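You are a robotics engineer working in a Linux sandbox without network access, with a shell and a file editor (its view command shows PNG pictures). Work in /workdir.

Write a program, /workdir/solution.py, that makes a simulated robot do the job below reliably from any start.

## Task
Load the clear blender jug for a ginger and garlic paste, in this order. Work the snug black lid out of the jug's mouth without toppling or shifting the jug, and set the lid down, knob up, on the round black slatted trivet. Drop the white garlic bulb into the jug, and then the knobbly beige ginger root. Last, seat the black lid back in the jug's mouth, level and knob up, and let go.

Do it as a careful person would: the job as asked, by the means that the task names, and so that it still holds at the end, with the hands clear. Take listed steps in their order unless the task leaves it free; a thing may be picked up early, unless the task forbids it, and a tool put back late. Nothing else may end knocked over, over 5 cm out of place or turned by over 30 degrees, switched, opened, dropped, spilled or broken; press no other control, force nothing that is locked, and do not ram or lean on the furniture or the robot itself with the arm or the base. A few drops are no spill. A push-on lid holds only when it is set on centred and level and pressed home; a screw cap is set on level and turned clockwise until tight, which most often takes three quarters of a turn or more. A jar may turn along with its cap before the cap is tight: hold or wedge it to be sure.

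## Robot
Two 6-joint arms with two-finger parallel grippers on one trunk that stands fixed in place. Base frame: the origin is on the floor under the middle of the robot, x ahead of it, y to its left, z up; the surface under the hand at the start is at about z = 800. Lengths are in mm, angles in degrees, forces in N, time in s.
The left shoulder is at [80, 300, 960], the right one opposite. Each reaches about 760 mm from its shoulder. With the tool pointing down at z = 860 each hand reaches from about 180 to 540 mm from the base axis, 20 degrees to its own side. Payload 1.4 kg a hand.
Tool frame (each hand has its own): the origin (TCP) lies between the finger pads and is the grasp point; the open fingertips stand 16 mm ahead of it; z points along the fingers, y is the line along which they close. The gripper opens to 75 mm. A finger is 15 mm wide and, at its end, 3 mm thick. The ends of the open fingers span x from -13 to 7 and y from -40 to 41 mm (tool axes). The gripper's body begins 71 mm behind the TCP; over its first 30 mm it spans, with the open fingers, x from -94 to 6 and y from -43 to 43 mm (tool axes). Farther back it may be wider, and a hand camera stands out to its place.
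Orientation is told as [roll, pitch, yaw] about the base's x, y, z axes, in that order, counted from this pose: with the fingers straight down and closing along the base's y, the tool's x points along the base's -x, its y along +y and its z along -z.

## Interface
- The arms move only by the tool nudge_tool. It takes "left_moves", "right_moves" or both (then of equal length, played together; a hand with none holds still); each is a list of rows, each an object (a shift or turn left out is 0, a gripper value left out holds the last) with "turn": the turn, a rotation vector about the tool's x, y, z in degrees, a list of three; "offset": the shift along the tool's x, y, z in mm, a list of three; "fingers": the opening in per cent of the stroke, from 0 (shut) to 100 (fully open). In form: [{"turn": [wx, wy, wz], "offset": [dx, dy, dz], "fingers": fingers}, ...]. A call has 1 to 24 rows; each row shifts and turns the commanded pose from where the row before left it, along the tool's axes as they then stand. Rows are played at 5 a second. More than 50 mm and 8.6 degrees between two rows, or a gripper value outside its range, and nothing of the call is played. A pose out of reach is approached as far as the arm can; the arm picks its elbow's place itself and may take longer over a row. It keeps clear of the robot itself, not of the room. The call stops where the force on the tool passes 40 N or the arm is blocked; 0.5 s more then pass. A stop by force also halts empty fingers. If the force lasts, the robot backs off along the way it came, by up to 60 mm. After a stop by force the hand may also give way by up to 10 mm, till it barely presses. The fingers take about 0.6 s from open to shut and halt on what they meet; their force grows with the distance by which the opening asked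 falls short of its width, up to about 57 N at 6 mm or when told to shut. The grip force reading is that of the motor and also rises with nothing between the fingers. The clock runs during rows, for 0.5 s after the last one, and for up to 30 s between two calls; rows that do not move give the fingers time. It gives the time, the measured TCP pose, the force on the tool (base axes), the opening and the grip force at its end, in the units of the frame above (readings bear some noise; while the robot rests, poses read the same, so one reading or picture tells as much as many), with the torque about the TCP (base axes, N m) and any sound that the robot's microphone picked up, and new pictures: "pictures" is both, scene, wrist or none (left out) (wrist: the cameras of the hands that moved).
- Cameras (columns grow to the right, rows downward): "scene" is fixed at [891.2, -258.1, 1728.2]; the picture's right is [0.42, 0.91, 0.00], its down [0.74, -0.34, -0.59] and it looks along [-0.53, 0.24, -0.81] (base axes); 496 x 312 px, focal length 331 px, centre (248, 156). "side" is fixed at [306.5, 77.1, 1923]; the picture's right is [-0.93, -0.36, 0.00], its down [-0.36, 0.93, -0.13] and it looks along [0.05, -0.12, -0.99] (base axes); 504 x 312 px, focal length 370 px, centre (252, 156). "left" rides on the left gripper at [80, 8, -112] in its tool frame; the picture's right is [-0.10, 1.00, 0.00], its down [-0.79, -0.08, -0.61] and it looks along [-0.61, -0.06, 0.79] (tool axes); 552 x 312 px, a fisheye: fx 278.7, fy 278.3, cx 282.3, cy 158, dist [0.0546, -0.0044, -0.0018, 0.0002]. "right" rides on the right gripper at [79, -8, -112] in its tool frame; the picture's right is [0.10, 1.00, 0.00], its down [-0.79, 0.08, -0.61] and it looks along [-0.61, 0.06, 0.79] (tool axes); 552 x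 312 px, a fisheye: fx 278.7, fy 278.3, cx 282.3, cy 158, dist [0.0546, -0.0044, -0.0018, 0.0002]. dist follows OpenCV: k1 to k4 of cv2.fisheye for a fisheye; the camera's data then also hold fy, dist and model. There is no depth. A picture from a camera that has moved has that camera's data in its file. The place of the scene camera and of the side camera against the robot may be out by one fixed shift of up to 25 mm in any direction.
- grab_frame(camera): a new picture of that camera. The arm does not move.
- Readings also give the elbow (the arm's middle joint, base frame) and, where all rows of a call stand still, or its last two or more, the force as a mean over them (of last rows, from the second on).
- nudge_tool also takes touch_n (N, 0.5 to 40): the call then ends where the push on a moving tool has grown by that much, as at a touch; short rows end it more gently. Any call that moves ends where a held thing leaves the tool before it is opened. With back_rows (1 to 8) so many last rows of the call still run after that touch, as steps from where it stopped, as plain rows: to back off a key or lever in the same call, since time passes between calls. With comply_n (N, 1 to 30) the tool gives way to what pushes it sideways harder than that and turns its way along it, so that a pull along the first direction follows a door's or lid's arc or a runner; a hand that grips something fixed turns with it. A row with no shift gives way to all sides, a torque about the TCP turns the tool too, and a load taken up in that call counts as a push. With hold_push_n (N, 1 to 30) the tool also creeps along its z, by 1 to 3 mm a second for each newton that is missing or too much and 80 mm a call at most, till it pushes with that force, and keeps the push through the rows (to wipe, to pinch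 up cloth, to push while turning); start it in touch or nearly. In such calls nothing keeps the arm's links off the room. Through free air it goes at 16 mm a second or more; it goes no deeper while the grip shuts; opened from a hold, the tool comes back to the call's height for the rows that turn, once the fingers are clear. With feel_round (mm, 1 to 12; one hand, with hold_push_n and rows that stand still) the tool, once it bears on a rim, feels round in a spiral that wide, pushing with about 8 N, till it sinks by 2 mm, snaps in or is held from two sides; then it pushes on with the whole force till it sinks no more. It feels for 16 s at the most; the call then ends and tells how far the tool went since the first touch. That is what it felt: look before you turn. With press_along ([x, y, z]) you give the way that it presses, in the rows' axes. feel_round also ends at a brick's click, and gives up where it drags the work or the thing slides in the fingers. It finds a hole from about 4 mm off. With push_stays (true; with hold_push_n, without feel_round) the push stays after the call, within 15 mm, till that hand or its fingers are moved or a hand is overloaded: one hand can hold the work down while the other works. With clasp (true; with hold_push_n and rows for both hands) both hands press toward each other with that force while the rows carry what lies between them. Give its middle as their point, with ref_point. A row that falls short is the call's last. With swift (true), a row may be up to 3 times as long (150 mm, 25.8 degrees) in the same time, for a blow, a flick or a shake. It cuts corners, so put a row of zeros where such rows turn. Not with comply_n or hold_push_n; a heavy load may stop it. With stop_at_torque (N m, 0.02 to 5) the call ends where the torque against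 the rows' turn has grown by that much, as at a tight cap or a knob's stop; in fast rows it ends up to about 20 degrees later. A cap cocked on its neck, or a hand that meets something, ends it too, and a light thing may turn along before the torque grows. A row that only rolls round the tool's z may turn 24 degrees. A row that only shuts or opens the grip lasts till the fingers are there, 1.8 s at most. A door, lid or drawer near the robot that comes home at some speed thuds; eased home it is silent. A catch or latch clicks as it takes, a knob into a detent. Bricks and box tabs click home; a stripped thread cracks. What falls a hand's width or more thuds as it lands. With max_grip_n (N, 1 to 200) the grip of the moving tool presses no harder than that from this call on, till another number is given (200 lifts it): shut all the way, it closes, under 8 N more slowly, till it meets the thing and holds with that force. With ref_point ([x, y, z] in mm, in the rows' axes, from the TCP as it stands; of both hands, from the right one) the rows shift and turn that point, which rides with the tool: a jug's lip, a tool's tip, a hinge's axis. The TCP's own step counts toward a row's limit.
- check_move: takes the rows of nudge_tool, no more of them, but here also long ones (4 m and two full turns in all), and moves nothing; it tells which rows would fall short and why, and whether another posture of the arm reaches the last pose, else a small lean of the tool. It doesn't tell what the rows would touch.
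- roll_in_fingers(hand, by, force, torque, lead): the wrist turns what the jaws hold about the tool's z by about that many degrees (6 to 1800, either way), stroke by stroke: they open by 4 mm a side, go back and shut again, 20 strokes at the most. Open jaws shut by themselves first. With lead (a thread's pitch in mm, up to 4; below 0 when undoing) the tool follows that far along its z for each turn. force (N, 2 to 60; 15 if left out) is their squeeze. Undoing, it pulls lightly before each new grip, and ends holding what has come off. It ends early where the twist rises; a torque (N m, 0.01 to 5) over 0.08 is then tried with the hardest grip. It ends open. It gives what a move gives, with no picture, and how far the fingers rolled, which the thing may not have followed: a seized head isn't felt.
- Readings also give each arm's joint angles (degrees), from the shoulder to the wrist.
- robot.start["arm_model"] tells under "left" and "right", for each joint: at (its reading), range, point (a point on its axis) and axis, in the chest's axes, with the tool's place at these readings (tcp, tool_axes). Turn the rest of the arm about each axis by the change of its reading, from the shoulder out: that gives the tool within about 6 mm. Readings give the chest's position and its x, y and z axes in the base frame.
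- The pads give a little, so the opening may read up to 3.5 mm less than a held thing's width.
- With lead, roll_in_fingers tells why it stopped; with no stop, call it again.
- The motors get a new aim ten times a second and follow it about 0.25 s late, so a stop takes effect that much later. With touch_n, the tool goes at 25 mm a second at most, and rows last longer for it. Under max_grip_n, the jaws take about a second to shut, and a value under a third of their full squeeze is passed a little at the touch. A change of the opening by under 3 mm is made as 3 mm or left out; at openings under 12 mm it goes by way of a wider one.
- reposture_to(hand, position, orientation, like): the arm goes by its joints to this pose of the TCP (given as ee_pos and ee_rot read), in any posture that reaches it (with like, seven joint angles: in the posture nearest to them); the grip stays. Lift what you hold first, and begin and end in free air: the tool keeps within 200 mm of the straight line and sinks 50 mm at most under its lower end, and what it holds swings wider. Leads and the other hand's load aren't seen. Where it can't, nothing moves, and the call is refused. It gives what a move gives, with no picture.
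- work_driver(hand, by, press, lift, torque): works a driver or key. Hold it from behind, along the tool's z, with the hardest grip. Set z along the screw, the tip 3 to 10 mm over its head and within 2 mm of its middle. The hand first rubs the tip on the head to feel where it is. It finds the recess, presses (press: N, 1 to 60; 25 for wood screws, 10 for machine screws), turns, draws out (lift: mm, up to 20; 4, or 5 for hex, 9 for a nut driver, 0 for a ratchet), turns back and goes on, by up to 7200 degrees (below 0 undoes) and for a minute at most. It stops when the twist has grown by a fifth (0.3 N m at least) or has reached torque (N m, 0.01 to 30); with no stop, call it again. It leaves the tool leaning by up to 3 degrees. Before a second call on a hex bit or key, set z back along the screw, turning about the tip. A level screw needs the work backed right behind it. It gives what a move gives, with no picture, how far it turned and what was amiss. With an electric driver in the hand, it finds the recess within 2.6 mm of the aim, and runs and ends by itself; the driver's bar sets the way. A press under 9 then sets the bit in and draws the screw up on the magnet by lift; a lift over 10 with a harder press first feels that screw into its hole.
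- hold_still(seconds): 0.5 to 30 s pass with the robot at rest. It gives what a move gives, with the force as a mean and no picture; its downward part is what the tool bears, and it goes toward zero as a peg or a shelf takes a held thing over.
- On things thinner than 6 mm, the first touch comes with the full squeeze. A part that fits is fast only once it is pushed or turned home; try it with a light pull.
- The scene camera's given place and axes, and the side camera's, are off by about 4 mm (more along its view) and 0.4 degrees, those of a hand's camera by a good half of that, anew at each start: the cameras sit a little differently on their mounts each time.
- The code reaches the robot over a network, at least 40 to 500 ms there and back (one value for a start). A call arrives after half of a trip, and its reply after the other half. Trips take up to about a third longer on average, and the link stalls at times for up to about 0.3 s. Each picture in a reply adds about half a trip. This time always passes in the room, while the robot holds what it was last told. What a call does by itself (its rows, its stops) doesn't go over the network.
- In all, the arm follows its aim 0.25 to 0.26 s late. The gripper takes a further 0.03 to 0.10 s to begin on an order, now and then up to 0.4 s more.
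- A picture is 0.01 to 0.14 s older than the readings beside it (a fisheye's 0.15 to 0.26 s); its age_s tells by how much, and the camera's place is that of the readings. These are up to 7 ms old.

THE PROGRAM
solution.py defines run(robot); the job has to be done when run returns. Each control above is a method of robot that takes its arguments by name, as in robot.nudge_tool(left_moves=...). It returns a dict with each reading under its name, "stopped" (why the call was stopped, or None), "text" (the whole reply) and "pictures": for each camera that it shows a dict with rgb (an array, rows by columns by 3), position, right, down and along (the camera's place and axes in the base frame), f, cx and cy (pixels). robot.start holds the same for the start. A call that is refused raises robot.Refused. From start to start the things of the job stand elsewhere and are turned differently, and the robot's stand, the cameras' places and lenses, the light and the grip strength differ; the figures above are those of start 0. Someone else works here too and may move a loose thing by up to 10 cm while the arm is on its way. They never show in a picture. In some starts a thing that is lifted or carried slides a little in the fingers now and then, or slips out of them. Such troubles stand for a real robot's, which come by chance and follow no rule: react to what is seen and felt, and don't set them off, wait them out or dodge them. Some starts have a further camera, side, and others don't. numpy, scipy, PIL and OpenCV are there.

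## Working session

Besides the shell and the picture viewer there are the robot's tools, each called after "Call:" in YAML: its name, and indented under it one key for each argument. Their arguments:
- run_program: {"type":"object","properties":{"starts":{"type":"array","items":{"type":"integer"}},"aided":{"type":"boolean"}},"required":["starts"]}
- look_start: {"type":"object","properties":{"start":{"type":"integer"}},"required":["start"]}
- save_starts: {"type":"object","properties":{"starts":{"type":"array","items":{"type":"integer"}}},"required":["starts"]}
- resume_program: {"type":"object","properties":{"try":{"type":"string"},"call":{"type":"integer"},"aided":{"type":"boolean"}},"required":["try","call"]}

Start 0 reads:
time: 0.0
left_ee_pos: [393.5, 299.5, 891.0]
left_ee_rot: [0.4, 0.9, -0.4]
left_contact_force: [0.0, 0.3, 0.8]
left_wrist_torque: [0.0, -0.02, 0.0]
left_grip_width: 75.1
left_grip_force: 0.1
left_joint angles: [0.3, 26.5, 0.0, 92.4, 62.0, 90.4, -0.2]
left_elbow: [198.1, 299.1, 1195.8]
right_ee_pos: [393.6, -297.3, 884.3]
right_ee_rot: [0.4, 0.7, 0.6]
right_contact_force: [-0.2, 0.5, 0.5]
right_wrist_torque: [-0.01, -0.02, -0.01]
right_grip_width: 75.1
right_grip_force: 0.0
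right_joint angles: [0.3, 26.8, 0.0, 93.5, 60.5, 89.6, -0.3]
right_elbow: [199.1, -298.8, 1196.0]
chest position: [0.0, 0.1, 960.0]
chest axes: [[1.0, 0.0, 0.0], [0.0, 1.0, 0.0], [0.0, 0.0, 1.0]]
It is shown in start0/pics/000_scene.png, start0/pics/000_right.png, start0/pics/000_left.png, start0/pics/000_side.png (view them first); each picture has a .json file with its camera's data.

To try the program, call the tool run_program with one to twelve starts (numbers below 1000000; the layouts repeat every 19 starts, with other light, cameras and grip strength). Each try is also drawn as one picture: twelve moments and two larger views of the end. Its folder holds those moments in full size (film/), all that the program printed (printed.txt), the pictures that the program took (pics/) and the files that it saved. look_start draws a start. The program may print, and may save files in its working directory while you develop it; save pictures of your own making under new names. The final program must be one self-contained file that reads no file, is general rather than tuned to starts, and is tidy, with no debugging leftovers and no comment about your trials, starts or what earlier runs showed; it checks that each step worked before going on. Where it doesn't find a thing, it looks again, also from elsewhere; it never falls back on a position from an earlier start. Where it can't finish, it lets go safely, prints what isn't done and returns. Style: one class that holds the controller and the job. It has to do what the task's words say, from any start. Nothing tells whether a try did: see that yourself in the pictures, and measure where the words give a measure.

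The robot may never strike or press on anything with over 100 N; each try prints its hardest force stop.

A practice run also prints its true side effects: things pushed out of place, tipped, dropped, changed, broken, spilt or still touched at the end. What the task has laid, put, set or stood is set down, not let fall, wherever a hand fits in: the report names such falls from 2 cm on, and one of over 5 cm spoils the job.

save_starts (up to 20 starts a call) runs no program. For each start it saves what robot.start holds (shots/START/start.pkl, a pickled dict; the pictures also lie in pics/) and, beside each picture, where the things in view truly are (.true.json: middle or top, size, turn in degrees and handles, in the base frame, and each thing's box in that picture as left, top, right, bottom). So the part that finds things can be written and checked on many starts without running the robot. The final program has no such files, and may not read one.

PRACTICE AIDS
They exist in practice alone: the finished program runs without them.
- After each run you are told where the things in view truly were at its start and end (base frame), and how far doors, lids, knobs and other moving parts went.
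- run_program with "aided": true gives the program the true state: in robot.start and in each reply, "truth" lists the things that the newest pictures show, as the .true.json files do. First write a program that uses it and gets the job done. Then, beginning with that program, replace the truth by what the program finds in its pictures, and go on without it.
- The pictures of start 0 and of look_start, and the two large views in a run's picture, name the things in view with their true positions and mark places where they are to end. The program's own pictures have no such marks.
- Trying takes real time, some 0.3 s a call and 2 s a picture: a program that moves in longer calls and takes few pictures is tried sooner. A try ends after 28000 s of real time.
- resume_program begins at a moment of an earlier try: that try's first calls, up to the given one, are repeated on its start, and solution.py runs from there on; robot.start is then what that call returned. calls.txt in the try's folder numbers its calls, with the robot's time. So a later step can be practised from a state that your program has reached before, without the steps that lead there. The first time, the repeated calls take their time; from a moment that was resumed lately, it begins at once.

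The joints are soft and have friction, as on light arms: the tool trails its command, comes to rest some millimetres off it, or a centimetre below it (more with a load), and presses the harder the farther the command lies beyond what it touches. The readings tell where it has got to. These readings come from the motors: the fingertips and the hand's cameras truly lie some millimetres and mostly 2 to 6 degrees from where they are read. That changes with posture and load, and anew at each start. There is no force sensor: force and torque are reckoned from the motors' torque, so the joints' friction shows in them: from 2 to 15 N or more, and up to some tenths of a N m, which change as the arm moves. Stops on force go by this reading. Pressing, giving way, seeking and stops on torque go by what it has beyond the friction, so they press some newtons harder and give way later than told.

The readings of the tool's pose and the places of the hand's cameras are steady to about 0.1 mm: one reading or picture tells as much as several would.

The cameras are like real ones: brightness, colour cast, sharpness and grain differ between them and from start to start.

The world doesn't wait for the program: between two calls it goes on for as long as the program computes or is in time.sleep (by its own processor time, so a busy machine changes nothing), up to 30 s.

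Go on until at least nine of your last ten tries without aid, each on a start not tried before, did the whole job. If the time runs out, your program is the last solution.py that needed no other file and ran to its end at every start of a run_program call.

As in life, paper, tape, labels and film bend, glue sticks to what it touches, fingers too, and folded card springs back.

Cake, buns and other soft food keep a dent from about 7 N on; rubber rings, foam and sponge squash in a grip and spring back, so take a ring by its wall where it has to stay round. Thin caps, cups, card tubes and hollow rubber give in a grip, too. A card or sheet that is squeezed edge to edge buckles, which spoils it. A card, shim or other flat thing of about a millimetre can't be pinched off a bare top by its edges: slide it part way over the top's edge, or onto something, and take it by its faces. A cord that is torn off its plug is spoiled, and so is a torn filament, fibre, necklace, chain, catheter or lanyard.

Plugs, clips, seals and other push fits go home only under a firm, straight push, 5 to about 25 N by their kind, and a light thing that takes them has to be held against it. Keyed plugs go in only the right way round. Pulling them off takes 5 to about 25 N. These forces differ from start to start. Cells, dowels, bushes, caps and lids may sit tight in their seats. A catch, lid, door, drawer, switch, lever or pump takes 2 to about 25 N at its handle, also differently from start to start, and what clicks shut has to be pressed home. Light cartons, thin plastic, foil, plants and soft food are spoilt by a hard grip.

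```bash
cd /workdir; ls -laR . | head -50; cat start0/pics/*.json; nproc; free -g; python3 -c "import cv2, scipy, numpy; print(cv2.__version__, scipy.__version__, numpy.__version__)"; pip list 2>/dev/null
```

```text
.:
total 16
drwxr-xr-x  4 agent agent 4096 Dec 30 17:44 .
drwxr-xr-x 22 root  root  4096 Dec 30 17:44 ..
drwxr-xr-x  2 agent agent 4096 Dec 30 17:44 pics
drwxr-xr-x  3 agent agent 4096 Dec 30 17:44 start0

./pics:
total 8
drwxr-xr-x 2 agent agent 4096 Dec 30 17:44 .
drwxr-xr-x 4 agent agent 4096 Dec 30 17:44 ..

./start0:
total 12
drwxr-xr-x 3 agent agent 4096 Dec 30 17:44 .
drwxr-xr-x 4 agent agent 4096 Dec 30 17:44 ..
drwxr-xr-x 2 agent agent 4096 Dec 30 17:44 pics

./start0/pics:
total 1088
drwxr-xr-x 2 agent agent   4096 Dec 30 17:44 .
drwxr-xr-x 3 agent agent   4096 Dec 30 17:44 ..
-rw-r--r-- 1 agent agent    272 Jan  1  1970 000_left.json
-rw-r--r-- 1 agent agent 240748 Jan  1  1970 000_left.png
-rw-r--r-- 1 agent agent    273 Jan  1  1970 000_right.json
-rw-r--r-- 1 agent agent 265052 Jan  1  1970 000_right.png
-rw-r--r-- 1 agent agent    195 Jan  1  1970 000_scene.json
-rw-r--r-- 1 agent agent 294593 Jan  1  1970 000_scene.png
-rw-r--r-- 1 agent agent    196 Jan  1  1970 000_side.json
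-rw-r--r-- 1 agent agent 285820 Jan  1  1970 000_side.png
{"position": [315.2, 308.0, 1004.5], "right": [0.1058, 0.9944, 0.0046], "down": [0.7949, -0.0874, 0.6005], "along": [0.5975, -0.06, -0.7997], "f": 278.7, "cx": 282.3, "cy": 158.0, "fy": 278.3, "dist": [0.0546, -0.0044, -0.0018, 0.0002], "model": "fisheye", "age_s": 0.235}{"position": [316.0, -306.8, 997.4], "right": [-0.1069, 0.9942, 0.0075], "down": [0.7932, 0.0807, 0.6036], "along": [0.5995, 0.0705, -0.7972], "f": 278.7, "cx": 282.3, "cy": 158.0, "fy": 278.3, "dist": [0.0546, -0.0044, -0.0018, 0.0002], "model": "fisheye", "age_s": 0.236}{"position": [891.2, -258.1, 1728.2], "right": [0.4182, 0.9084, 0.0], "down": [0.7361, -0.3389, -0.5859], "along": [-0.5322, 0.245, -0.8104], "f": 330.6, "cx": 248.0, "cy": 156.0, "age_s": 0.026}{"position": [306.5, 77.1, 1923.0], "right": [-0.9332, -0.3593, 0.0], "down": [-0.3563, 0.9257, -0.1271], "along": [0.0457, -0.1186, -0.9919], "f": 370.0, "cx": 252.0, "cy": 156.0, "age_s": 0.047}2
               total        used        free      shared  buff/cache   available
Mem:               3           0           3           0           0           3
Swap:              0           0           0
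4.12.0 1.16.1 2.3.5
```

View /workdir/start0/pics/000_scene.png

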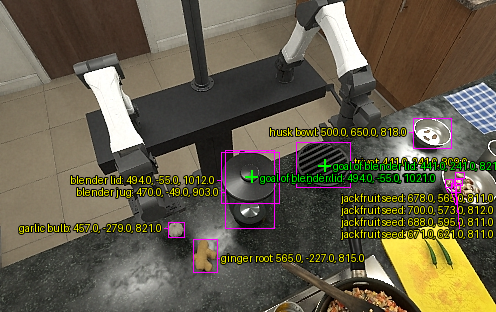

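View /workdir/start0/pics/000_right.png

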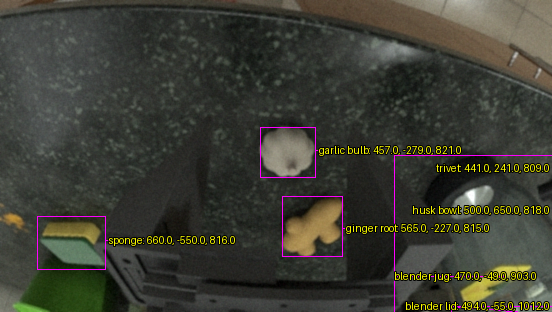

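View /workdir/start0/pics/000_left.png

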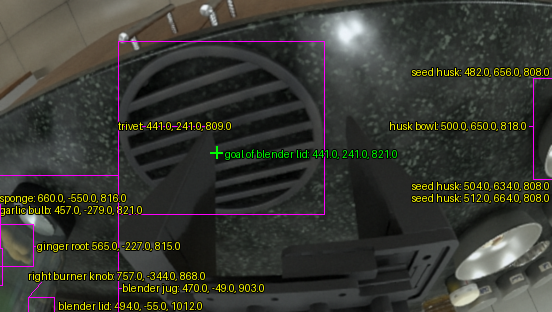

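View /workdir/start0/pics/000_side.png

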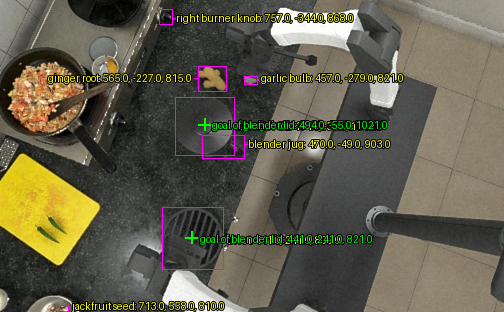

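Call:
save_starts:
  starts: [0,1,2,3,4,5,6,7,8,9,10,11,12,13,14,15,16,17,18]

```text
shots/0: start.pkl, pics/000_scene.true.json, pics/000_right.true.json, pics/000_left.true.json, pics/000_side.true.json
shots/1: start.pkl, pics/000_scene.true.json, pics/000_right.true.json, pics/000_left.true.json, pics/000_side.true.json
shots/2: start.pkl, pics/000_scene.true.json, pics/000_right.true.json, pics/000_left.true.json, pics/000_side.true.json
shots/3: start.pkl, pics/000_scene.true.json, pics/000_right.true.json, pics/000_left.true.json, pics/000_side.true.json
shots/4: start.pkl, pics/000_scene.true.json, pics/000_right.true.json, pics/000_left.true.json, pics/000_side.true.json
shots/5: start.pkl, pics/000_scene.true.json, pics/000_right.true.json, pics/000_left.true.json, pics/000_side.true.json
shots/6: start.pkl, pics/000_scene.true.json, pics/000_right.true.json, pics/000_left.true.json, pics/000_side.true.json
shots/7: start.pkl, pics/000_scene.true.json, pics/000_right.true.json, pics/000_left.true.json, pics/000_side.true.json
shots/8: start.pkl, pics/000_scene.true.json, pics/000_right.true.json, pics/000_left.true.json, pics/000_side.true.json
shots/9: start.pkl, pics/000_scene.true.json, pics/000_right.true.json, pics/000_left.true.json, pics/000_side.true.json
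shots/10: start.pkl, pics/000_scene.true.json, pics/000_right.true.json, pics/000_left.true.json, pics/000_side.true.json
shots/11: start.pkl, pics/000_scene.true.json, pics/000_right.true.json, pics/000_left.true.json, pics/000_side.true.json
shots/12: start.pkl, pics/000_scene.true.json, pics/000_right.true.json, pics/000_left.true.json, pics/000_side.true.json
shots/13: start.pkl, pics/000_scene.true.json, pics/000_right.true.json, pics/000_left.true.json, pics/000_side.true.json
shots/14: start.pkl, pics/000_scene.true.json, pics/000_right.true.json, pics/000_left.true.json, pics/000_side.true.json
shots/15: start.pkl, pics/000_scene.true.json, pics/000_right.true.json, pics/000_left.true.json, pics/000_side.true.json
shots/16: start.pkl, pics/000_scene.true.json, pics/000_right.true.json, pics/000_left.true.json, pics/000_side.true.json
shots/17: start.pkl, pics/000_scene.true.json, pics/000_right.true.json, pics/000_left.true.json, pics/000_side.true.json
shots/18: start.pkl, pics/000_scene.true.json, pics/000_right.true.json, pics/000_left.true.json, pics/000_side.true.json
```

```bash
cd /workdir; ls -R shots/0; cat shots/0/pics/000_scene.true.json; echo; python3 -c "
import pickle
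d=pickle.load(open('shots/0/start.pkl','rb'))
for k,v in d.items():
    if k=='pictures':
        for c,p in v.items(): print(c,{a:(b.shape if a=='rgb' else b) for a,b in p.items()})
    else: print(k,':',v)
"
```

```text
shots/0:
pics
start.pkl

shots/0/pics:
000_left.json
000_left.png
000_left.true.json
000_right.json
000_right.png
000_right.true.json
000_scene.json
000_scene.png
000_scene.true.json
000_side.json
000_side.png
000_side.true.json
{"time_s": 0.0, "things": [{"name": "blender lid", "centre": [494.0, -55.0, 1012.0], "size": [148.0, 144.0, 39.0], "yaw": 166.0, "tilt": 0, "foot_top_z": [993.0, 1032.0], "handles": [[494.0, -55.0, 1026.0]], "box": [221, 152, 279, 203]}, {"name": "trivet", "centre": [441.0, 241.0, 809.0], "size": [180.0, 180.0, 18.0], "yaw": 95.0, "tilt": 0, "foot_top_z": [800.0, 818.0], "box": [296, 142, 350, 187]}, {"name": "garlic bulb", "centre": [457.0, -279.0, 821.0], "size": [45.0, 45.0, 41.0], "yaw": -48.0, "tilt": 0, "foot_top_z": [800.0, 841.0], "box": [168, 222, 184, 237]}, {"name": "blender jug", "centre": [470.0, -49.0, 903.0], "size": [190.0, 136.0, 205.0], "yaw": 166.0, "tilt": 0, "foot_top_z": [800.0, 1005.0], "handles": [[389.0, -30.0, 927.0]], "box": [225, 150, 274, 228]}, {"name": "ginger root", "centre": [565.0, -227.0, 815.0], "size": [93.0, 66.0, 30.0], "yaw": -26.0, "tilt": 0, "foot_top_z": [800.0, 830.0], "box": [193, 239, 217, 272]}, {"name": "seed husk", "centre": [504.0, 634.0, 808.0], "size": [28.0, 16.0, 9.0], "yaw": 10.0, "tilt": 0, "foot_top_z": [804.0, 813.0]}, {"name": "right burner knob", "centre": [757.0, -344.0, 868.0], "handles": [[746.0, -344.0, 868.0]], "moves": "turns", "axis": [-1.0, 0.0, 0.0], "pivot": [767.0, -344.0, 868.0], "now": 0.0, "shut_open": [0.0, 180.0]}, {"name": "husk bowl", "centre": [500.0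, 650.0, 818.0], "size": [120.0, 117.0, 36.0], "yaw": -90.0, "tilt": 0, "foot_top_z": [800.0, 836.0], "box": [413, 118, 451, 148]}, {"name": "sponge", "centre": [660.0, -550.0, 816.0], "corners": [[701.0, -586.0, 803.0], [677.0, -499.0, 803.0], [619.0, -514.0, 803.0], [643.0, -601.0, 829.0]], "top_z": 832.0}, {"name": "seed husk", "centre": [482.0, 656.0, 808.0], "size": [28.0, 16.0, 8.0], "yaw": 80.0, "tilt": 0, "foot_top_z": [804.0, 812.0]}, {"name": "seed husk", "centre": [512.0, 664.0, 808.0], "size": [28.0, 17.0, 8.0], "yaw": -70.0, "tilt": 0, "foot_top_z": [804.0, 812.0]}, {"name": "jackfruit seed", "centre": [678.0, 565.0, 811.0], "size": [33.0, 20.0, 14.0], "yaw": -47.0, "tilt": 0, "foot_top_z": [804.0, 818.0], "box": [445, 179, 452, 187]}, {"name": "jackfruit seed", "centre": [700.0, 573.0, 812.0], "size": [33.0, 17.0, 16.0], "yaw": 0.0, "tilt": 0, "foot_top_z": [804.0, 820.0], "box": [451, 183, 460, 192]}, {"name": "jackfruit seed", "centre": [713.0, 558.0, 810.0], "size": [29.0, 19.0, 12.0], "yaw": -7.0, "tilt": 0, "foot_top_z": [804.0, 816.0]}, {"name": "jackfruit seed", "centre": [688.0, 595.0, 811.0], "size": [29.0, 19.0, 15.0], "yaw": -76.0, "tilt": 0, "foot_top_z": [804.0, 819.0], "box": [454, 179, 462, 185]}, {"name": "jackfruit seed", "centre": [671.0, 621.0, 811.0], "size": [31.0, 20.0, 14.0], "yaw": 59.0, "tilt": 0, "foot_top_z": [804.0, 818.0], "box": [455, 172, 464, 178]}]}
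stopped : None
text : time: 0.0
left_ee_pos: [393.5, 299.5, 891.0]
left_ee_rot: [0.4, 0.9, -0.4]
left_contact_force: [0.0, 0.3, 0.8]
left_wrist_torque: [0.0, -0.02, 0.0]
left_grip_width: 75.1
left_grip_force: 0.1
left_joint angles: [0.3, 26.5, 0.0, 92.4, 62.0, 90.4, -0.2]
left_elbow: [198.1, 299.1, 1195.8]
right_ee_pos: [393.6, -297.3, 884.3]
right_ee_rot: [0.4, 0.7, 0.6]
right_contact_force: [-0.2, 0.5, 0.5]
right_wrist_torque: [-0.01, -0.02, -0.01]
right_grip_width: 75.1
right_grip_force: 0.0
right_joint angles: [0.3, 26.8, 0.0, 93.5, 60.5, 89.6, -0.3]
right_elbow: [199.1, -298.8, 1196.0]
chest position: [0.0, 0.1, 960.0]
chest axes: [[1.0, 0.0, 0.0], [0.0, 1.0, 0.0], [0.0, 0.0, 1.0]]
time : 0.0
left_ee_pos : [393.5, 299.5, 891.0]
left_ee_rot : [0.4, 0.9, -0.4]
left_contact_force : [0.0, 0.3, 0.8]
left_wrist_torque : [0.0, -0.02, 0.0]
left_grip_width : 75.1
left_grip_force : 0.1
left_joint angles : [0.3, 26.5, 0.0, 92.4, 62.0, 90.4, -0.2]
left_elbow : [198.1, 299.1, 1195.8]
right_ee_pos : [393.6, -297.3, 884.3]
right_ee_rot : [0.4, 0.7, 0.6]
right_contact_force : [-0.2, 0.5, 0.5]
right_wrist_torque : [-0.01, -0.02, -0.01]
right_grip_width : 75.1
right_grip_force : 0.0
right_joint angles : [0.3, 26.8, 0.0, 93.5, 60.5, 89.6, -0.3]
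right_elbow : [199.1, -298.8, 1196.0]
chest position : [0.0, 0.1, 960.0]
chest axes : [[1.0, 0.0, 0.0], [0.0, 1.0, 0.0], [0.0, 0.0, 1.0]]
scene {'position': array([ 891.2, -258.1, 1728.2]), 'right': array([0.4182, 0.9084, 0.    ]), 'down': array([ 0.7361, -0.3389, -0.5859]), 'along': array([-0.5322,  0.245 , -0.8104]), 'f': 330.6, 'cx': 248.0, 'cy': 156.0, 'age_s': 0.026, 'rgb': (312, 496, 3)}
right {'position': array([ 316. , -306.8,  997.4]), 'right': array([-0.1069,  0.9942,  0.0075]), 'down': array([0.7932, 0.0807, 0.6036]), 'along': array([ 0.5995,  0.0705, -0.7972]), 'f': 278.7, 'cx': 282.3, 'cy': 158.0, 'fy': 278.3, 'dist': array([ 0.0546, -0.0044, -0.0018,  0.0002]), 'model': 'fisheye', 'age_s': 0.236, 'rgb': (312, 552, 3)}
left {'position': array([ 315.2,  308. , 1004.5]), 'right': array([0.1058, 0.9944, 0.0046]), 'down': array([ 0.7949, -0.0874,  0.6005]), 'along': array([ 0.5975, -0.06  , -0.7997]), 'f': 278.7, 'cx': 282.3, 'cy': 158.0, 'fy': 278.3, 'dist': array([ 0.0546, -0.0044, -0.0018,  0.0002]), 'model': 'fisheye', 'age_s': 0.235, 'rgb': (312, 552, 3)}
side {'position': array([ 306.5,   77.1, 1923. ]), 'right': array([-0.9332, -0.3593,  0.    ]), 'down': array([-0.3563,  0.9257, -0.1271]), 'along': array([ 0.0457, -0.1186, -0.9919]), 'f': 370.0, 'cx': 252.0, 'cy': 156.0, 'age_s': 0.047, 'rgb': (312, 504, 3)}
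arm_model : {'left': {'at': [0.26, 26.47, 0.0, 92.45, 61.96, 90.36, -0.15], 'range': [[-148.0, 173.0], [-88.0, 118.0], [0.0, 0.0], [2.0, 175.0], [-88.0, 88.0], [2.0, 178.0], [-118.0, 118.0]], 'point': [[60.0, 300.0, -40.9], [80.0, 299.9, 0.0], [80.0, 299.9, 0.0], [197.7, 299.4, 236.3], [441.1, 298.3, 170.4], [479.5, 298.1, 95.8], [439.5, 298.5, 61.1]], 'axis': [[0.0, 0.0, -1.0], [0.0045, 1.0, 0.0], [0.0, 0.0, 0.0], [0.0045, 1.0, 0.0], [0.0045, 1.0, 0.0], [0.9999, -0.0045, -0.0153], [0.0153, -0.0064, 0.9999]], 'slides': [False, False, False, False, False, False, False], 'tcp': [393.5, 299.7, -69.2], 'tool_axes': [[-0.9999, 0.0071, 0.0153], [0.0072, 1.0, 0.0063], [-0.0153, 0.0064, -0.9999]]}, 'right': {'at': [0.32, 26.77, 0.0, 93.5, 60.46, 89.62, -0.3], 'range': [[-148.0, 173.0], [-88.0, 118.0], [0.0, 0.0], [2.0, 175.0], [-88.0, 88.0], [2.0, 178.0], [-118.0, 118.0]], 'point': [[60.0, -300.0, -40.9], [80.0, -299.9, 0.0], [80.0, -299.9, 0.0], [198.9, -299.2, 235.7], [440.7, -297.8, 164.1], [479.3, -297.6, 89.6], [439.4, -297.6, 54.8]], 'axis': [[0.0, 0.0, 1.0], [-0.0057, 1.0, 0.0], [0.0, 0.0, 0.0], [-0.0057, 1.0, 0.0], [-0.0057, 1.0, 0.0], [-0.9999, -0.0057, 0.0125], [-0.0126, 0.0066, -0.9999]], 'slides': [False, False, False, False, False, False, False], 'tcp': [393.7, -297.2, -75.7], 'tool_axes': [[-0.9999, -0.0108, 0.0125], [-0.0107, 0.9999, 0.0067], [-0.0126, 0.0066, -0.9999]]}}
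```

```bash
cd /workdir; cat > summ.py <<'E'
import pickle,json,glob,sys
import numpy as np
for s in range(19):
    d=pickle.load(open(f'shots/{s}/start.pkl','rb'))
    T={}
    for f in glob.glob(f'shots/{s}/pics/*.true.json'):
        for t in json.load(open(f))['things']:
            T[t['name']]=t
    print('---',s,list(d['pictures']),d['left_ee_pos'],d['right_ee_pos'], d['chest position'], 'scene',d['pictures']['scene']['position'], d['pictures']['scene']['f'])
    for n in ['blender lid','blender jug','trivet','garlic bulb','ginger root']:
        t=T.get(n)
        if t: print('  ',n,t['centre'],t['size'],t['yaw'],t['foot_top_z'],t.get('handles'))
        else: print('  ',n,'NONE')
    print('   others',sorted(set(T)-set(['blender lid','blender jug','trivet','garlic bulb','ginger root'])))
E
python3 summ.py
python3 -c "
import pickle,cv2,numpy as np
ims=[]
for s in range(19):
    d=pickle.load(open(f'shots/{s}/start.pkl','rb'))
    im=d['pictures']['scene']['rgb']
    im=cv2.resize(im,(496,312)).copy()
    cv2.putText(im,str(s),(5,20),0,0.7,(255,0,0),2)
    ims.append(im)
ims.append(ims[0]*0)
for k in range(0,20,10):
    pass
a=np.vstack([np.hstack(ims[i:i+3]) for i in (0,3,6)])
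b=np.vstack([np.hstack(ims[i:i+3]) for i in (9,12,15)])
cv2.imwrite('pics/m0.png',a[:,:,::-1]);cv2.imwrite('pics/m1.png',b[:,:,::-1])
"
```

```text
--- 0 ['scene', 'right', 'left', 'side'] [393.5, 299.5, 891.0] [393.6, -297.3, 884.3] [0.0, 0.1, 960.0] scene [ 891.2 -258.1 1728.2] 330.6
   blender lid [494.0, -55.0, 1012.0] [148.0, 144.0, 39.0] 166.0 [993.0, 1032.0] [[494.0, -55.0, 1026.0]]
   blender jug [470.0, -49.0, 903.0] [190.0, 136.0, 205.0] 166.0 [800.0, 1005.0] [[389.0, -30.0, 927.0]]
   trivet [441.0, 241.0, 809.0] [180.0, 180.0, 18.0] 95.0 [800.0, 818.0] None
   garlic bulb [457.0, -279.0, 821.0] [45.0, 45.0, 41.0] -48.0 [800.0, 841.0] None
   ginger root [565.0, -227.0, 815.0] [93.0, 66.0, 30.0] -26.0 [800.0, 830.0] None
   others ['husk bowl', 'jackfruit seed', 'right burner knob', 'seed husk', 'sponge']
--- 1 ['scene', 'right', 'left', 'side'] [399.6, 296.8, 885.3] [397.5, -300.7, 884.2] [-0.0, 0.2, 960.1] scene [ 941.8 -420.  1633.7] 301.7
   blender lid [506.0, 60.0, 1012.0] [148.0, 144.0, 39.0] -147.0 [993.0, 1032.0] [[506.0, 60.0, 1026.0]]
   blender jug [485.0, 46.0, 903.0] [190.0, 136.0, 205.0] -147.0 [800.0, 1005.0] [[415.0, 1.0, 927.0]]
   trivet [549.0, 295.0, 809.0] [180.0, 180.0, 18.0] 4.0 [800.0, 818.0] None
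   garlic bulb [469.0, -153.0, 821.0] [45.0, 45.0, 41.0] 99.0 [800.0, 841.0] None
   ginger root [584.0, -237.0, 815.0] [93.0, 66.0, 30.0] -138.0 [800.0, 830.0] None
   others ['left burner knob', 'right burner knob', 'sponge']
--- 2 ['scene', 'right', 'left', 'side'] [398.3, 299.7, 886.0] [394.2, -302.4, 885.0] [0.0, 0.0, 960.0] scene [ 865.7 -465.3 1651.1] 321.5
   blender lid [530.0, 0.0, 1012.0] [148.0, 144.0, 39.0] -90.0 [993.0, 1032.0] [[530.0, 0.0, 1026.0]]
   blender jug [530.0, -25.0, 903.0] [190.0, 136.0, 205.0] -90.0 [800.0, 1005.0] [[530.0, -108.0, 927.0]]
   trivet [476.0, 234.0, 809.0] [180.0, 180.0, 18.0] -139.0 [800.0, 818.0] None
   garlic bulb [483.0, -188.0, 821.0] [45.0, 45.0, 41.0] -51.0 [800.0, 841.0] None
   ginger root [494.0, -299.0, 815.0] [93.0, 66.0, 30.0] 19.0 [800.0, 830.0] None
   others ['chilli', 'husk bowl', 'jackfruit seed', 'jackfruit seed bowl', 'left burner knob', 'right burner knob', 'seed husk', 'sponge']
--- 3 ['scene', 'right', 'left', 'side'] [397.8, 299.3, 884.9] [397.4, -302.2, 884.5] [0.2, 0.0, 959.9] scene [ 748.5 -395.6 1794.9] 335.4
   blender lid [530.0, 0.0, 1012.0] [148.0, 144.0, 39.0] -90.0 [993.0, 1032.0] [[530.0, 0.0, 1026.0]]
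   blender jug [530.0, -25.0, 903.0] [190.0, 136.0, 205.0] -90.0 [800.0, 1005.0] [[530.0, -108.0, 927.0]]
   trivet [456.0, 255.0, 809.0] [180.0, 180.0, 18.0] -27.0 [800.0, 818.0] None
   garlic bulb [375.0, -36.0, 821.0] [45.0, 45.0, 41.0] 73.0 [800.0, 841.0] None
   ginger root [485.0, -327.0, 815.0] [93.0, 66.0, 30.0] 37.0 [800.0, 830.0] None
   others ['chilli', 'husk bowl', 'jackfruit seed', 'jackfruit seed bowl', 'left burner knob', 'right burner knob', 'seed husk', 'sponge']
--- 4 ['scene', 'right', 'left', 'side'] [398.1, 299.4, 885.4] [396.0, -300.9, 884.0] [-0.0, -0.1, 960.0] scene [ 741.9  662.  1687.7] 347.2
   blender lid [559.0, 62.0, 1012.0] [148.0, 144.0, 39.0] -115.0 [993.0, 1032.0] [[559.0, 62.0, 1026.0]]
   blender jug [549.0, 39.0, 903.0] [190.0, 136.0, 205.0] -115.0 [800.0, 1005.0] [[514.0, -36.0, 927.0]]
   trivet [593.0, 303.0, 809.0] [180.0, 180.0, 18.0] -144.0 [800.0, 818.0] None
   garlic bulb [422.0, -206.0, 821.0] [45.0, 45.0, 41.0] 5.0 [800.0, 841.0] None
   ginger root [593.0, -254.0, 815.0] [93.0, 66.0, 30.0] 31.0 [800.0, 830.0] None
   others ['right burner knob', 'sponge']
--- 5 ['scene', 'right', 'left', 'side'] [394.7, 297.3, 885.6] [397.6, -302.5, 884.5] [-0.1, -0.0, 960.1] scene [ 233.   480.3 1819.2] 351.2
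   blender lid [566.0, -36.0, 1012.0] [148.0, 144.0, 39.0] -101.0 [993.0, 1032.0] [[566.0, -36.0, 1026.0]]
   blender jug [561.0, -61.0, 903.0] [190.0, 136.0, 205.0] -101.0 [800.0, 1005.0] [[545.0, -142.0, 927.0]]
   trivet [630.0, 291.0, 809.0] [180.0, 180.0, 18.0] 10.0 [800.0, 818.0] None
   garlic bulb [454.0, -318.0, 821.0] [45.0, 45.0, 41.0] 30.0 [800.0, 841.0] None
   ginger root [593.0, -330.0, 815.0] [93.0, 66.0, 30.0] -57.0 [800.0, 830.0] None
   others ['husk bowl', 'jackfruit seed', 'right burner knob', 'seed husk', 'sponge']
--- 6 ['scene', 'right', 'left', 'side'] [398.4, 299.3, 885.0] [397.7, -301.0, 883.9] [-0.1, -0.1, 960.0] scene [ 848.1 -214.3 1759.7] 373.2
   blender lid [428.0, 113.0, 1012.0] [148.0, 144.0, 39.0] -120.0 [993.0, 1032.0] [[428.0, 113.0, 1026.0]]
   blender jug [415.0, 91.0, 903.0] [190.0, 136.0, 205.0] -120.0 [800.0, 1005.0] [[374.0, 20.0, 927.0]]
   trivet [516.0, 348.0, 809.0] [180.0, 180.0, 18.0] 1.0 [800.0, 818.0] None
   garlic bulb [415.0, -93.0, 821.0] [45.0, 45.0, 41.0] 134.0 [800.0, 841.0] None
   ginger root [390.0, -210.0, 815.0] [93.0, 66.0, 30.0] -112.0 [800.0, 830.0] None
   others ['chilli', 'green plastic basin', 'jackfruit seed', 'left burner knob', 'potato', 'right burner knob', 'sponge', 'wooden spatula']
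--- 7 ['scene', 'right', 'left', 'side'] [398.1, 297.4, 885.5] [393.6, -298.5, 884.2] [0.1, 0.0, 960.1] scene [ 778.7 -703.5 1991.8] 428.6
   blender lid [580.0, -50.0, 1012.0] [148.0, 144.0, 39.0] -90.0 [993.0, 1032.0] [[580.0, -50.0, 1026.0]]
   blender jug [580.0, -75.0, 903.0] [190.0, 136.0, 205.0] -90.0 [800.0, 1005.0] [[580.0, -158.0, 927.0]]
   trivet [437.0, 141.0, 809.0] [180.0, 180.0, 18.0] -6.0 [800.0, 818.0] None
   garlic bulb [459.0, -89.0, 821.0] [45.0, 45.0, 41.0] -121.0 [800.0, 841.0] None
   ginger root [536.0, -290.0, 815.0] [93.0, 66.0, 30.0] 91.0 [800.0, 830.0] None
   others ['chilli', 'husk bowl', 'jackfruit seed', 'jackfruit seed bowl', 'right burner knob', 'seed husk', 'sponge']
--- 8 ['scene', 'right', 'left', 'side'] [394.2, 300.6, 888.8] [397.0, -300.4, 884.2] [0.1, 0.1, 960.1] scene [ 738.5 -579.4 1549.6] 294.4
   blender lid [449.0, 89.0, 1012.0] [148.0, 144.0, 39.0] 149.0 [993.0, 1032.0] [[449.0, 89.0, 1026.0]]
   blender jug [428.0, 102.0, 903.0] [190.0, 136.0, 205.0] 149.0 [800.0, 1005.0] [[357.0, 145.0, 927.0]]
   trivet [455.0, 377.0, 809.0] [180.0, 180.0, 18.0] 159.0 [800.0, 818.0] None
   garlic bulb [465.0, -68.0, 821.0] [45.0, 45.0, 41.0] -48.0 [800.0, 841.0] None
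   ginger root [530.0, -225.0, 815.0] [93.0, 66.0, 30.0] -90.0 [800.0, 830.0] None
   others ['chilli', 'left burner knob', 'potato', 'right burner knob', 'sponge', 'wooden spatula']
--- 9 ['scene', 'right', 'left', 'side'] [398.3, 303.1, 885.9] [397.0, -300.0, 884.4] [-0.1, -0.1, 960.1] scene [ 765.4 -415.  1757.5] 317.4
   blender lid [526.0, 52.0, 1012.0] [148.0, 144.0, 39.0] -164.0 [993.0, 1032.0] [[526.0, 52.0, 1026.0]]
   blender jug [502.0, 45.0, 903.0] [190.0, 136.0, 205.0] -164.0 [800.0, 1005.0] [[422.0, 22.0, 927.0]]
   trivet [507.0, 340.0, 809.0] [180.0, 180.0, 18.0] -168.0 [800.0, 818.0] None
   garlic bulb [536.0, -117.0, 821.0] [45.0, 45.0, 41.0] -104.0 [800.0, 841.0] None
   ginger root [633.0, -205.0, 815.0] [93.0, 66.0, 30.0] 47.0 [800.0, 830.0] None
   others ['right burner knob', 'sponge']
--- 10 ['scene', 'right', 'left', 'side'] [396.6, 300.9, 885.3] [396.6, -298.5, 884.3] [-0.1, 0.0, 960.1] scene [ 933.7  409.9 1683.4] 367.6
   blender lid [465.0, 18.0, 1012.0] [148.0, 144.0, 39.0] 76.0 [993.0, 1032.0] [[465.0, 18.0, 1026.0]]
   blender jug [471.0, 42.0, 903.0] [190.0, 136.0, 205.0] 76.0 [800.0, 1005.0] [[491.0, 123.0, 927.0]]
   trivet [465.0, 319.0, 809.0] [180.0, 180.0, 18.0] 100.0 [800.0, 818.0] None
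   garlic bulb [452.0, -206.0, 821.0] [45.0, 45.0, 41.0] 177.0 [800.0, 841.0] None
   ginger root [562.0, -202.0, 815.0] [93.0, 66.0, 30.0] -134.0 [800.0, 830.0] None
   others ['left burner knob', 'right burner knob', 'sponge']
--- 11 ['scene', 'right', 'left', 'side'] [398.3, 303.7, 885.0] [396.6, -300.4, 884.2] [-0.3, -0.1, 960.1] scene [ 893.6 -219.5 1768.9] 348.8
   blender lid [555.0, -4.0, 1012.0] [148.0, 144.0, 39.0] 152.0 [993.0, 1032.0] [[555.0, -4.0, 1026.0]]
   blender jug [533.0, 8.0, 903.0] [190.0, 136.0, 205.0] 152.0 [800.0, 1005.0] [[460.0, 47.0, 927.0]]
   trivet [500.0, 245.0, 809.0] [180.0, 180.0, 18.0] 68.0 [800.0, 818.0] None
   garlic bulb [452.0, -186.0, 821.0] [45.0, 45.0, 41.0] 77.0 [800.0, 841.0] None
   ginger root [585.0, -247.0, 815.0] [93.0, 66.0, 30.0] -171.0 [800.0, 830.0] None
   others ['husk bowl', 'right burner knob', 'seed husk', 'sponge']
--- 12 ['scene', 'right', 'left', 'side'] [397.9, 303.5, 884.8] [397.8, -299.8, 883.8] [0.0, 0.0, 960.0] scene [ 291.1  724.9 1738.2] 300.7
   blender lid [530.0, 0.0, 1012.0] [148.0, 144.0, 39.0] -90.0 [993.0, 1032.0] [[530.0, 0.0, 1026.0]]
   blender jug [530.0, -25.0, 903.0] [190.0, 136.0, 205.0] -90.0 [800.0, 1005.0] [[530.0, -108.0, 927.0]]
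   trivet [508.0, 352.0, 809.0] [180.0, 180.0, 18.0] 129.0 [800.0, 818.0] None
   garlic bulb [397.0, -132.0, 821.0] [45.0, 45.0, 41.0] -2.0 [800.0, 841.0] None
   ginger root [533.0, -295.0, 815.0] [93.0, 66.0, 30.0] 51.0 [800.0, 830.0] None
   others ['chilli', 'husk bowl', 'jackfruit seed', 'jackfruit seed bowl', 'left burner knob', 'right burner knob', 'seed husk', 'small steel bowl', 'sponge']
--- 13 ['scene', 'right', 'left', 'side'] [397.1, 302.3, 885.2] [397.1, -301.6, 884.4] [-0.0, 0.0, 960.1] scene [ 872.1  669.1 1584.9] 364.5
   blender lid [580.0, 0.0, 1012.0] [148.0, 144.0, 39.0] -90.0 [993.0, 1032.0] [[580.0, 0.0, 1026.0]]
   blender jug [580.0, -25.0, 903.0] [190.0, 136.0, 205.0] -90.0 [800.0, 1005.0] [[580.0, -108.0, 927.0]]
   trivet [499.0, 335.0, 809.0] [180.0, 180.0, 18.0] 55.0 [800.0, 818.0] None
   garlic bulb [391.0, -276.0, 821.0] [45.0, 45.0, 41.0] 133.0 [800.0, 841.0] None
   ginger root [577.0, -227.0, 815.0] [93.0, 66.0, 30.0] -60.0 [800.0, 830.0] None
   others ['husk bowl', 'jackfruit seed', 'left burner knob', 'right burner knob', 'seed husk', 'sponge']
--- 14 ['scene', 'right', 'left', 'side'] [396.5, 301.0, 885.9] [397.3, -301.1, 884.5] [-0.2, -0.0, 960.0] scene [ 903.1  305.2 1757.4] 428.6
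   blender lid [630.0, 0.0, 1012.0] [148.0, 144.0, 39.0] -90.0 [993.0, 1032.0] [[630.0, 0.0, 1026.0]]
   blender jug [630.0, -25.0, 903.0] [190.0, 136.0, 205.0] -90.0 [800.0, 1005.0] [[630.0, -108.0, 927.0]]
   trivet [546.0, 217.0, 809.0] [180.0, 180.0, 18.0] -163.0 [800.0, 818.0] None
   garlic bulb [487.0, -217.0, 821.0] [45.0, 45.0, 41.0] 124.0 [800.0, 841.0] None
   ginger root [579.0, -302.0, 815.0] [93.0, 66.0, 30.0] 104.0 [800.0, 830.0] None
   others ['husk bowl', 'right burner knob', 'sponge']
--- 15 ['scene', 'right', 'left', 'side'] [396.8, 302.5, 885.0] [397.3, -299.7, 884.4] [0.2, 0.0, 960.0] scene [ 858.9  290.1 1785.6] 360.8
   blender lid [454.0, -12.0, 1012.0] [148.0, 144.0, 39.0] 166.0 [993.0, 1032.0] [[454.0, -12.0, 1026.0]]
   blender jug [430.0, -6.0, 903.0] [190.0, 136.0, 205.0] 166.0 [800.0, 1005.0] [[349.0, 14.0, 927.0]]
   trivet [581.0, 241.0, 809.0] [180.0, 180.0, 18.0] -97.0 [800.0, 818.0] None
   garlic bulb [452.0, -288.0, 821.0] [45.0, 45.0, 41.0] -106.0 [800.0, 841.0] None
   ginger root [573.0, -284.0, 815.0] [93.0, 66.0, 30.0] 80.0 [800.0, 830.0] None
   others ['husk bowl', 'left burner knob', 'right burner knob', 'seed husk', 'sponge']
--- 16 ['scene', 'right', 'left', 'side'] [399.1, 297.2, 885.4] [398.2, -300.4, 884.6] [-0.1, 0.0, 960.2] scene [1003.5  150.7 1710.5] 407.2
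   blender lid [630.0, 50.0, 1012.0] [148.0, 144.0, 39.0] -90.0 [993.0, 1032.0] [[630.0, 50.0, 1026.0]]
   blender jug [630.0, 25.0, 903.0] [190.0, 136.0, 205.0] -90.0 [800.0, 1005.0] [[630.0, -58.0, 927.0]]
   trivet [539.0, 282.0, 809.0] [180.0, 180.0, 18.0] -108.0 [800.0, 818.0] None
   garlic bulb [433.0, -234.0, 821.0] [45.0, 45.0, 41.0] 99.0 [800.0, 841.0] None
   ginger root [529.0, -234.0, 815.0] [93.0, 66.0, 30.0] 168.0 [800.0, 830.0] None
   others ['right burner knob', 'sponge']
--- 17 ['scene', 'right', 'left', 'side'] [398.1, 299.8, 884.9] [399.4, -300.2, 885.9] [-0.1, 0.1, 959.9] scene [ 703.7  404.9 1816.8] 417.5
   blender lid [502.0, -90.0, 1012.0] [148.0, 144.0, 39.0] -80.0 [993.0, 1032.0] [[502.0, -90.0, 1026.0]]
   blender jug [506.0, -115.0, 903.0] [190.0, 136.0, 205.0] -80.0 [800.0, 1005.0] [[521.0, -196.0, 927.0]]
   trivet [436.0, 216.0, 809.0] [180.0, 180.0, 18.0] -169.0 [800.0, 818.0] None
   garlic bulb [381.0, -174.0, 821.0] [45.0, 45.0, 41.0] 171.0 [800.0, 841.0] None
   ginger root [571.0, -380.0, 815.0] [93.0, 66.0, 30.0] 113.0 [800.0, 830.0] None
   others ['chilli', 'husk bowl', 'jackfruit seed', 'jackfruit seed bowl', 'right burner knob', 'seed husk', 'sponge']
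--- 18 ['scene', 'right', 'left', 'side'] [398.7, 301.3, 885.4] [399.2, -298.6, 884.8] [0.1, -0.1, 960.0] scene [ 924.  -403.9 1743.9] 312.7
   blender lid [522.0, -57.0, 1012.0] [148.0, 144.0, 39.0] 147.0 [993.0, 1032.0] [[522.0, -57.0, 1026.0]]
   blender jug [501.0, -44.0, 903.0] [190.0, 136.0, 205.0] 147.0 [800.0, 1005.0] [[431.0, 1.0, 927.0]]
   trivet [647.0, 339.0, 809.0] [180.0, 180.0, 18.0] 24.0 [800.0, 818.0] None
   garlic bulb [507.0, -260.0, 821.0] [45.0, 45.0, 41.0] 110.0 [800.0, 841.0] None
   ginger root [647.0, -261.0, 815.0] [93.0, 66.0, 30.0] -54.0 [800.0, 830.0] None
   others ['husk bowl', 'right burner knob', 'seed husk', 'sponge']
```

View /workdir/pics/m0.png

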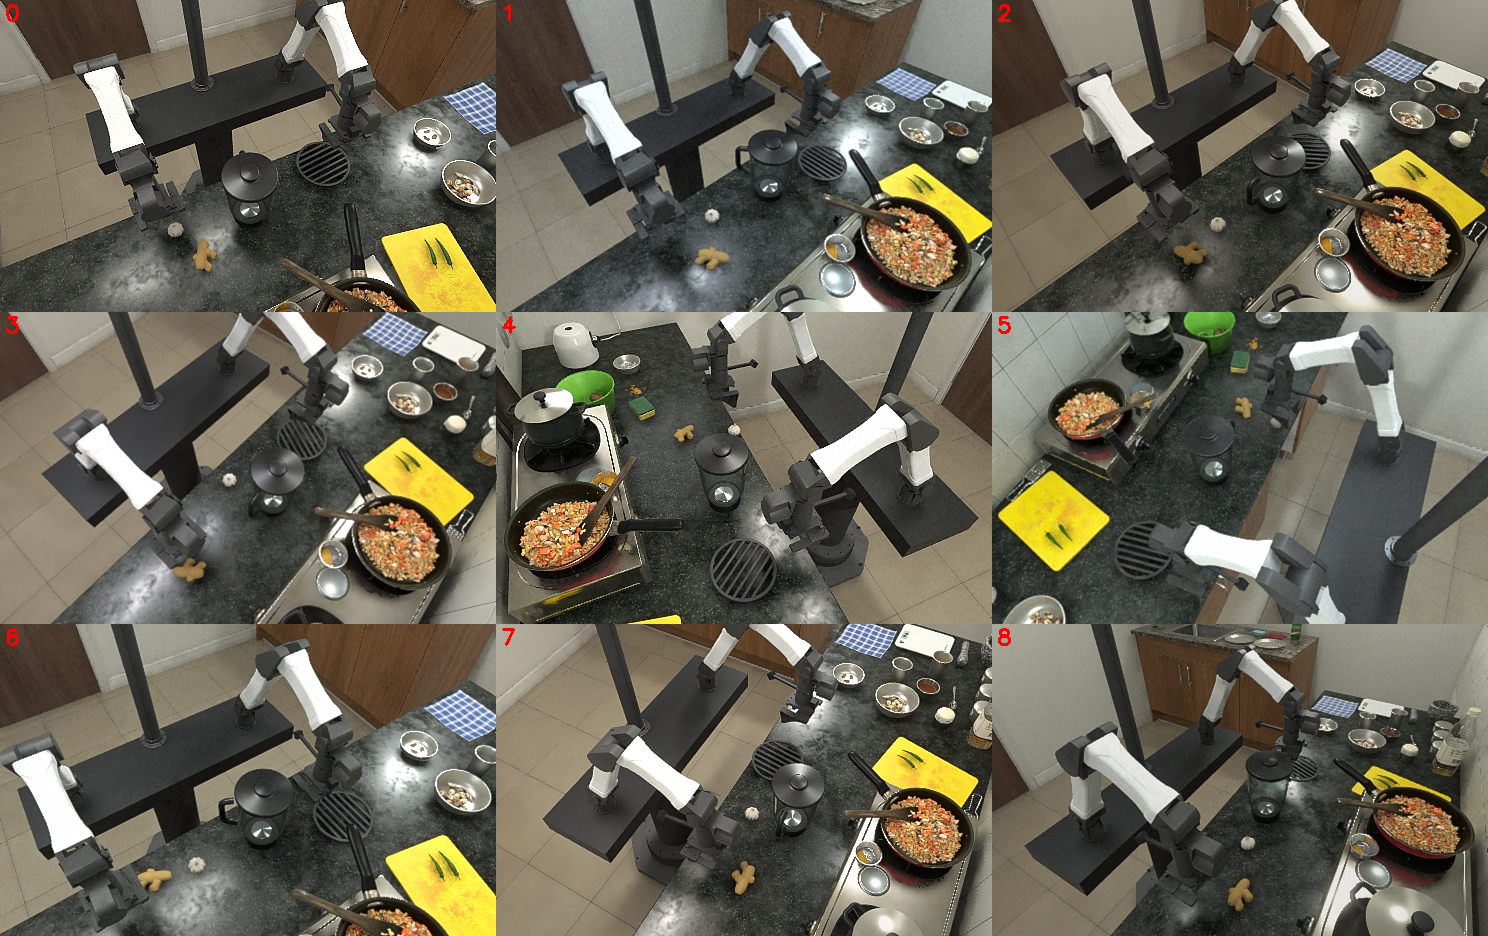

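View /workdir/pics/m1.png

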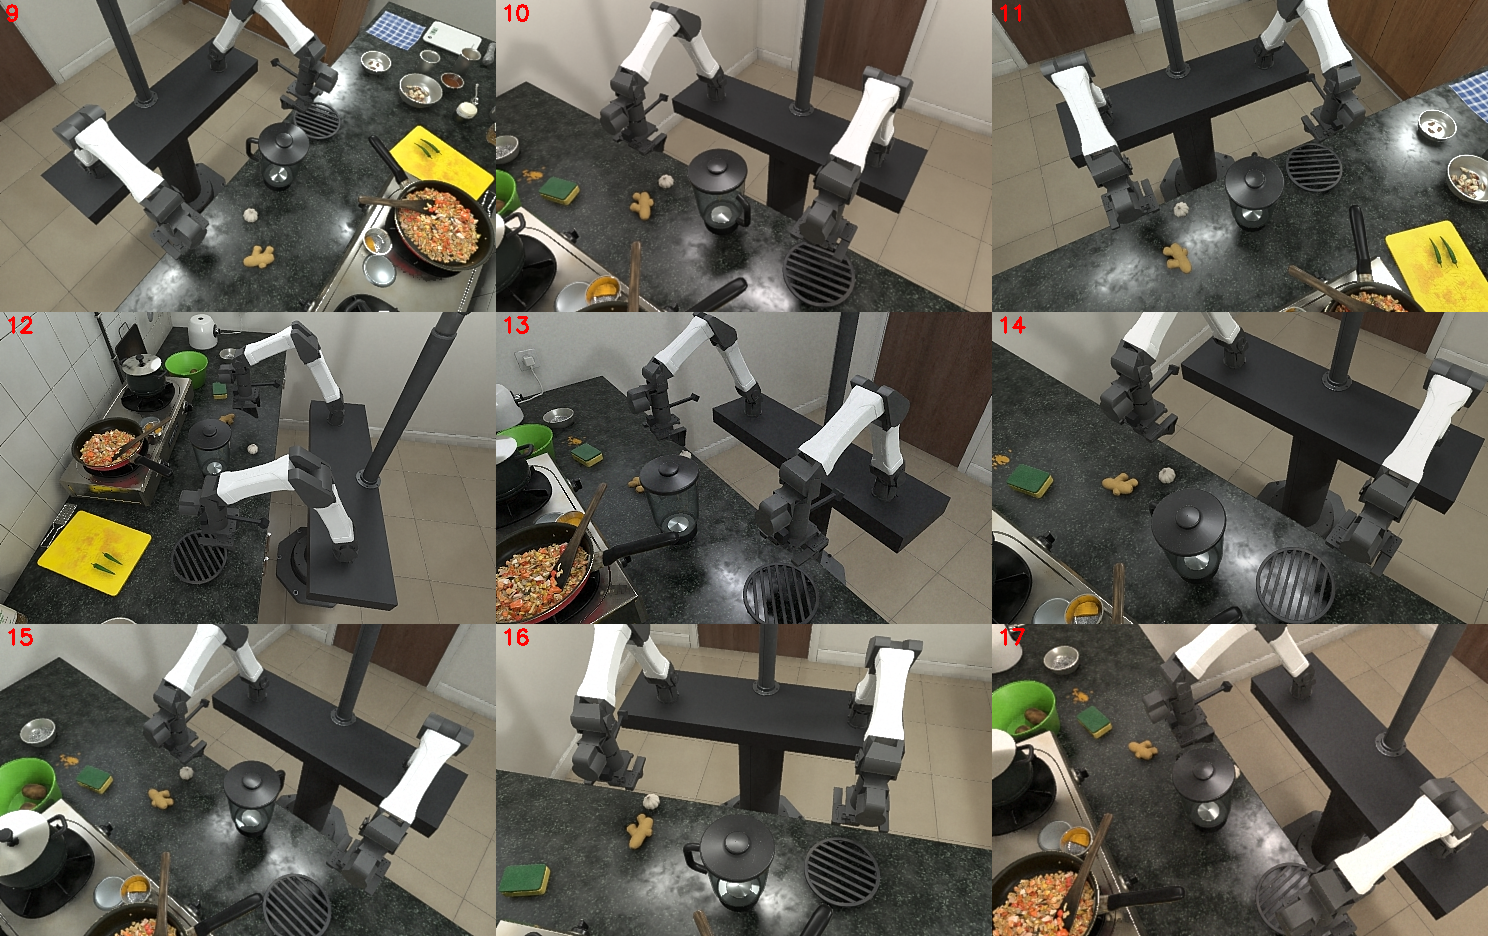

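```bash
cd /workdir; python3 -c "
import pickle,cv2,numpy as np,json
ims=[]
for s in [1,6,8,10,14,16,13,4]:
    d=pickle.load(open(f'shots/{s}/start.pkl','rb'))
    T={t['name']:t for t in json.load(open(f'shots/{s}/pics/000_scene.true.json'))['things']}
    b=T['blender jug']['box']
    cx,cy=(b[0]+b[2])//2,(b[1]+b[3])//2
    im=cv2.copyMakeBorder(d['pictures']['scene']['rgb'],60,60,60,60,0)[cy:cy+120,cx:cx+120]
    im=(255*(im/255.)**0.6).astype('uint8')
    ims.append(cv2.resize(im,(420,420),interpolation=cv2.INTER_CUBIC))
a=np.vstack([np.hstack(ims[i:i+4]) for i in (0,4)])
cv2.imwrite('pics/m0.png',a[:,:,::-1])
ims=[]
for s in range(12):
    d=pickle.load(open(f'shots/{s}/start.pkl','rb'))
    im=d['pictures']['side']['rgb']
    im=cv2.resize(im,(496,312)).copy()
    cv2.putText(im,str(s),(5,20),0,0.7,(255,0,0),2)
    ims.append(im)
a=np.vstack([np.hstack(ims[i:i+3]) for i in (0,3,6,9)])
cv2.imwrite('pics/m1.png',a[:,:,::-1])
for s in range(19):
    d=pickle.load(open(f'shots/{s}/start.pkl','rb'))
    print(s,d['pictures']['side']['position'],d['pictures']['side']['f'],d['pictures']['side']['rgb'].shape,d['pictures']['scene']['rgb'].shape,d['pictures']['left']['rgb'].shape,d['pictures']['left']['f'])
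"
```

```text
0 [ 306.5   77.1 1923. ] 370.0 (312, 504, 3) (312, 496, 3) (312, 552, 3) 278.7
1 [ 132.2   67.  1909.2] 428.6 (312, 504, 3) (312, 496, 3) (312, 552, 3) 278.7
2 [ 528.4  -17.5 1937.4] 428.6 (312, 504, 3) (312, 496, 3) (312, 552, 3) 278.7
3 [ 804.2  190.3 2234.7] 428.6 (312, 504, 3) (312, 496, 3) (312, 552, 3) 278.7
4 [ 277.9 -166.5 1937.1] 343.4 (312, 504, 3) (312, 496, 3) (312, 552, 3) 278.7
5 [ 832.6  263.1 2258.6] 428.6 (312, 504, 3) (312, 496, 3) (312, 552, 3) 278.7
6 [ 471.6  389.5 2251.5] 428.6 (312, 504, 3) (312, 496, 3) (312, 552, 3) 278.7
7 [ 321.7  132.5 1902.9] 428.6 (312, 504, 3) (312, 496, 3) (312, 552, 3) 278.7
8 [ 529.5  301.6 1936. ] 408.3 (312, 504, 3) (312, 496, 3) (312, 552, 3) 278.7
9 [ 451.   463.4 2249.6] 428.6 (312, 504, 3) (312, 496, 3) (312, 552, 3) 278.7
10 [ 218.1 -152.9 1900.2] 428.6 (312, 504, 3) (312, 496, 3) (312, 552, 3) 278.7
11 [ 277.6 -122.  1919.7] 428.6 (312, 504, 3) (312, 496, 3) (312, 552, 3) 278.7
12 [ 369.4  441.1 2309.7] 428.6 (312, 504, 3) (312, 496, 3) (312, 552, 3) 278.7
13 [ 405.6  -86.1 1974.4] 404.2 (312, 504, 3) (312, 496, 3) (312, 552, 3) 278.7
14 [ 392.   -60.9 1937.9] 422.9 (312, 504, 3) (312, 496, 3) (312, 552, 3) 278.7
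15 [ 213.1  205.4 1891.2] 428.6 (312, 504, 3) (312, 496, 3) (312, 552, 3) 278.7
16 [ 339.3   73.  1921.5] 428.6 (312, 504, 3) (312, 496, 3) (312, 552, 3) 278.7
17 [ 466.9 -198.5 1991.7] 316.4 (312, 504, 3) (312, 496, 3) (312, 552, 3) 278.7
18 [ 324.  435. 2273.] 428.6 (312, 504, 3) (312, 496, 3) (312, 552, 3) 278.7
```

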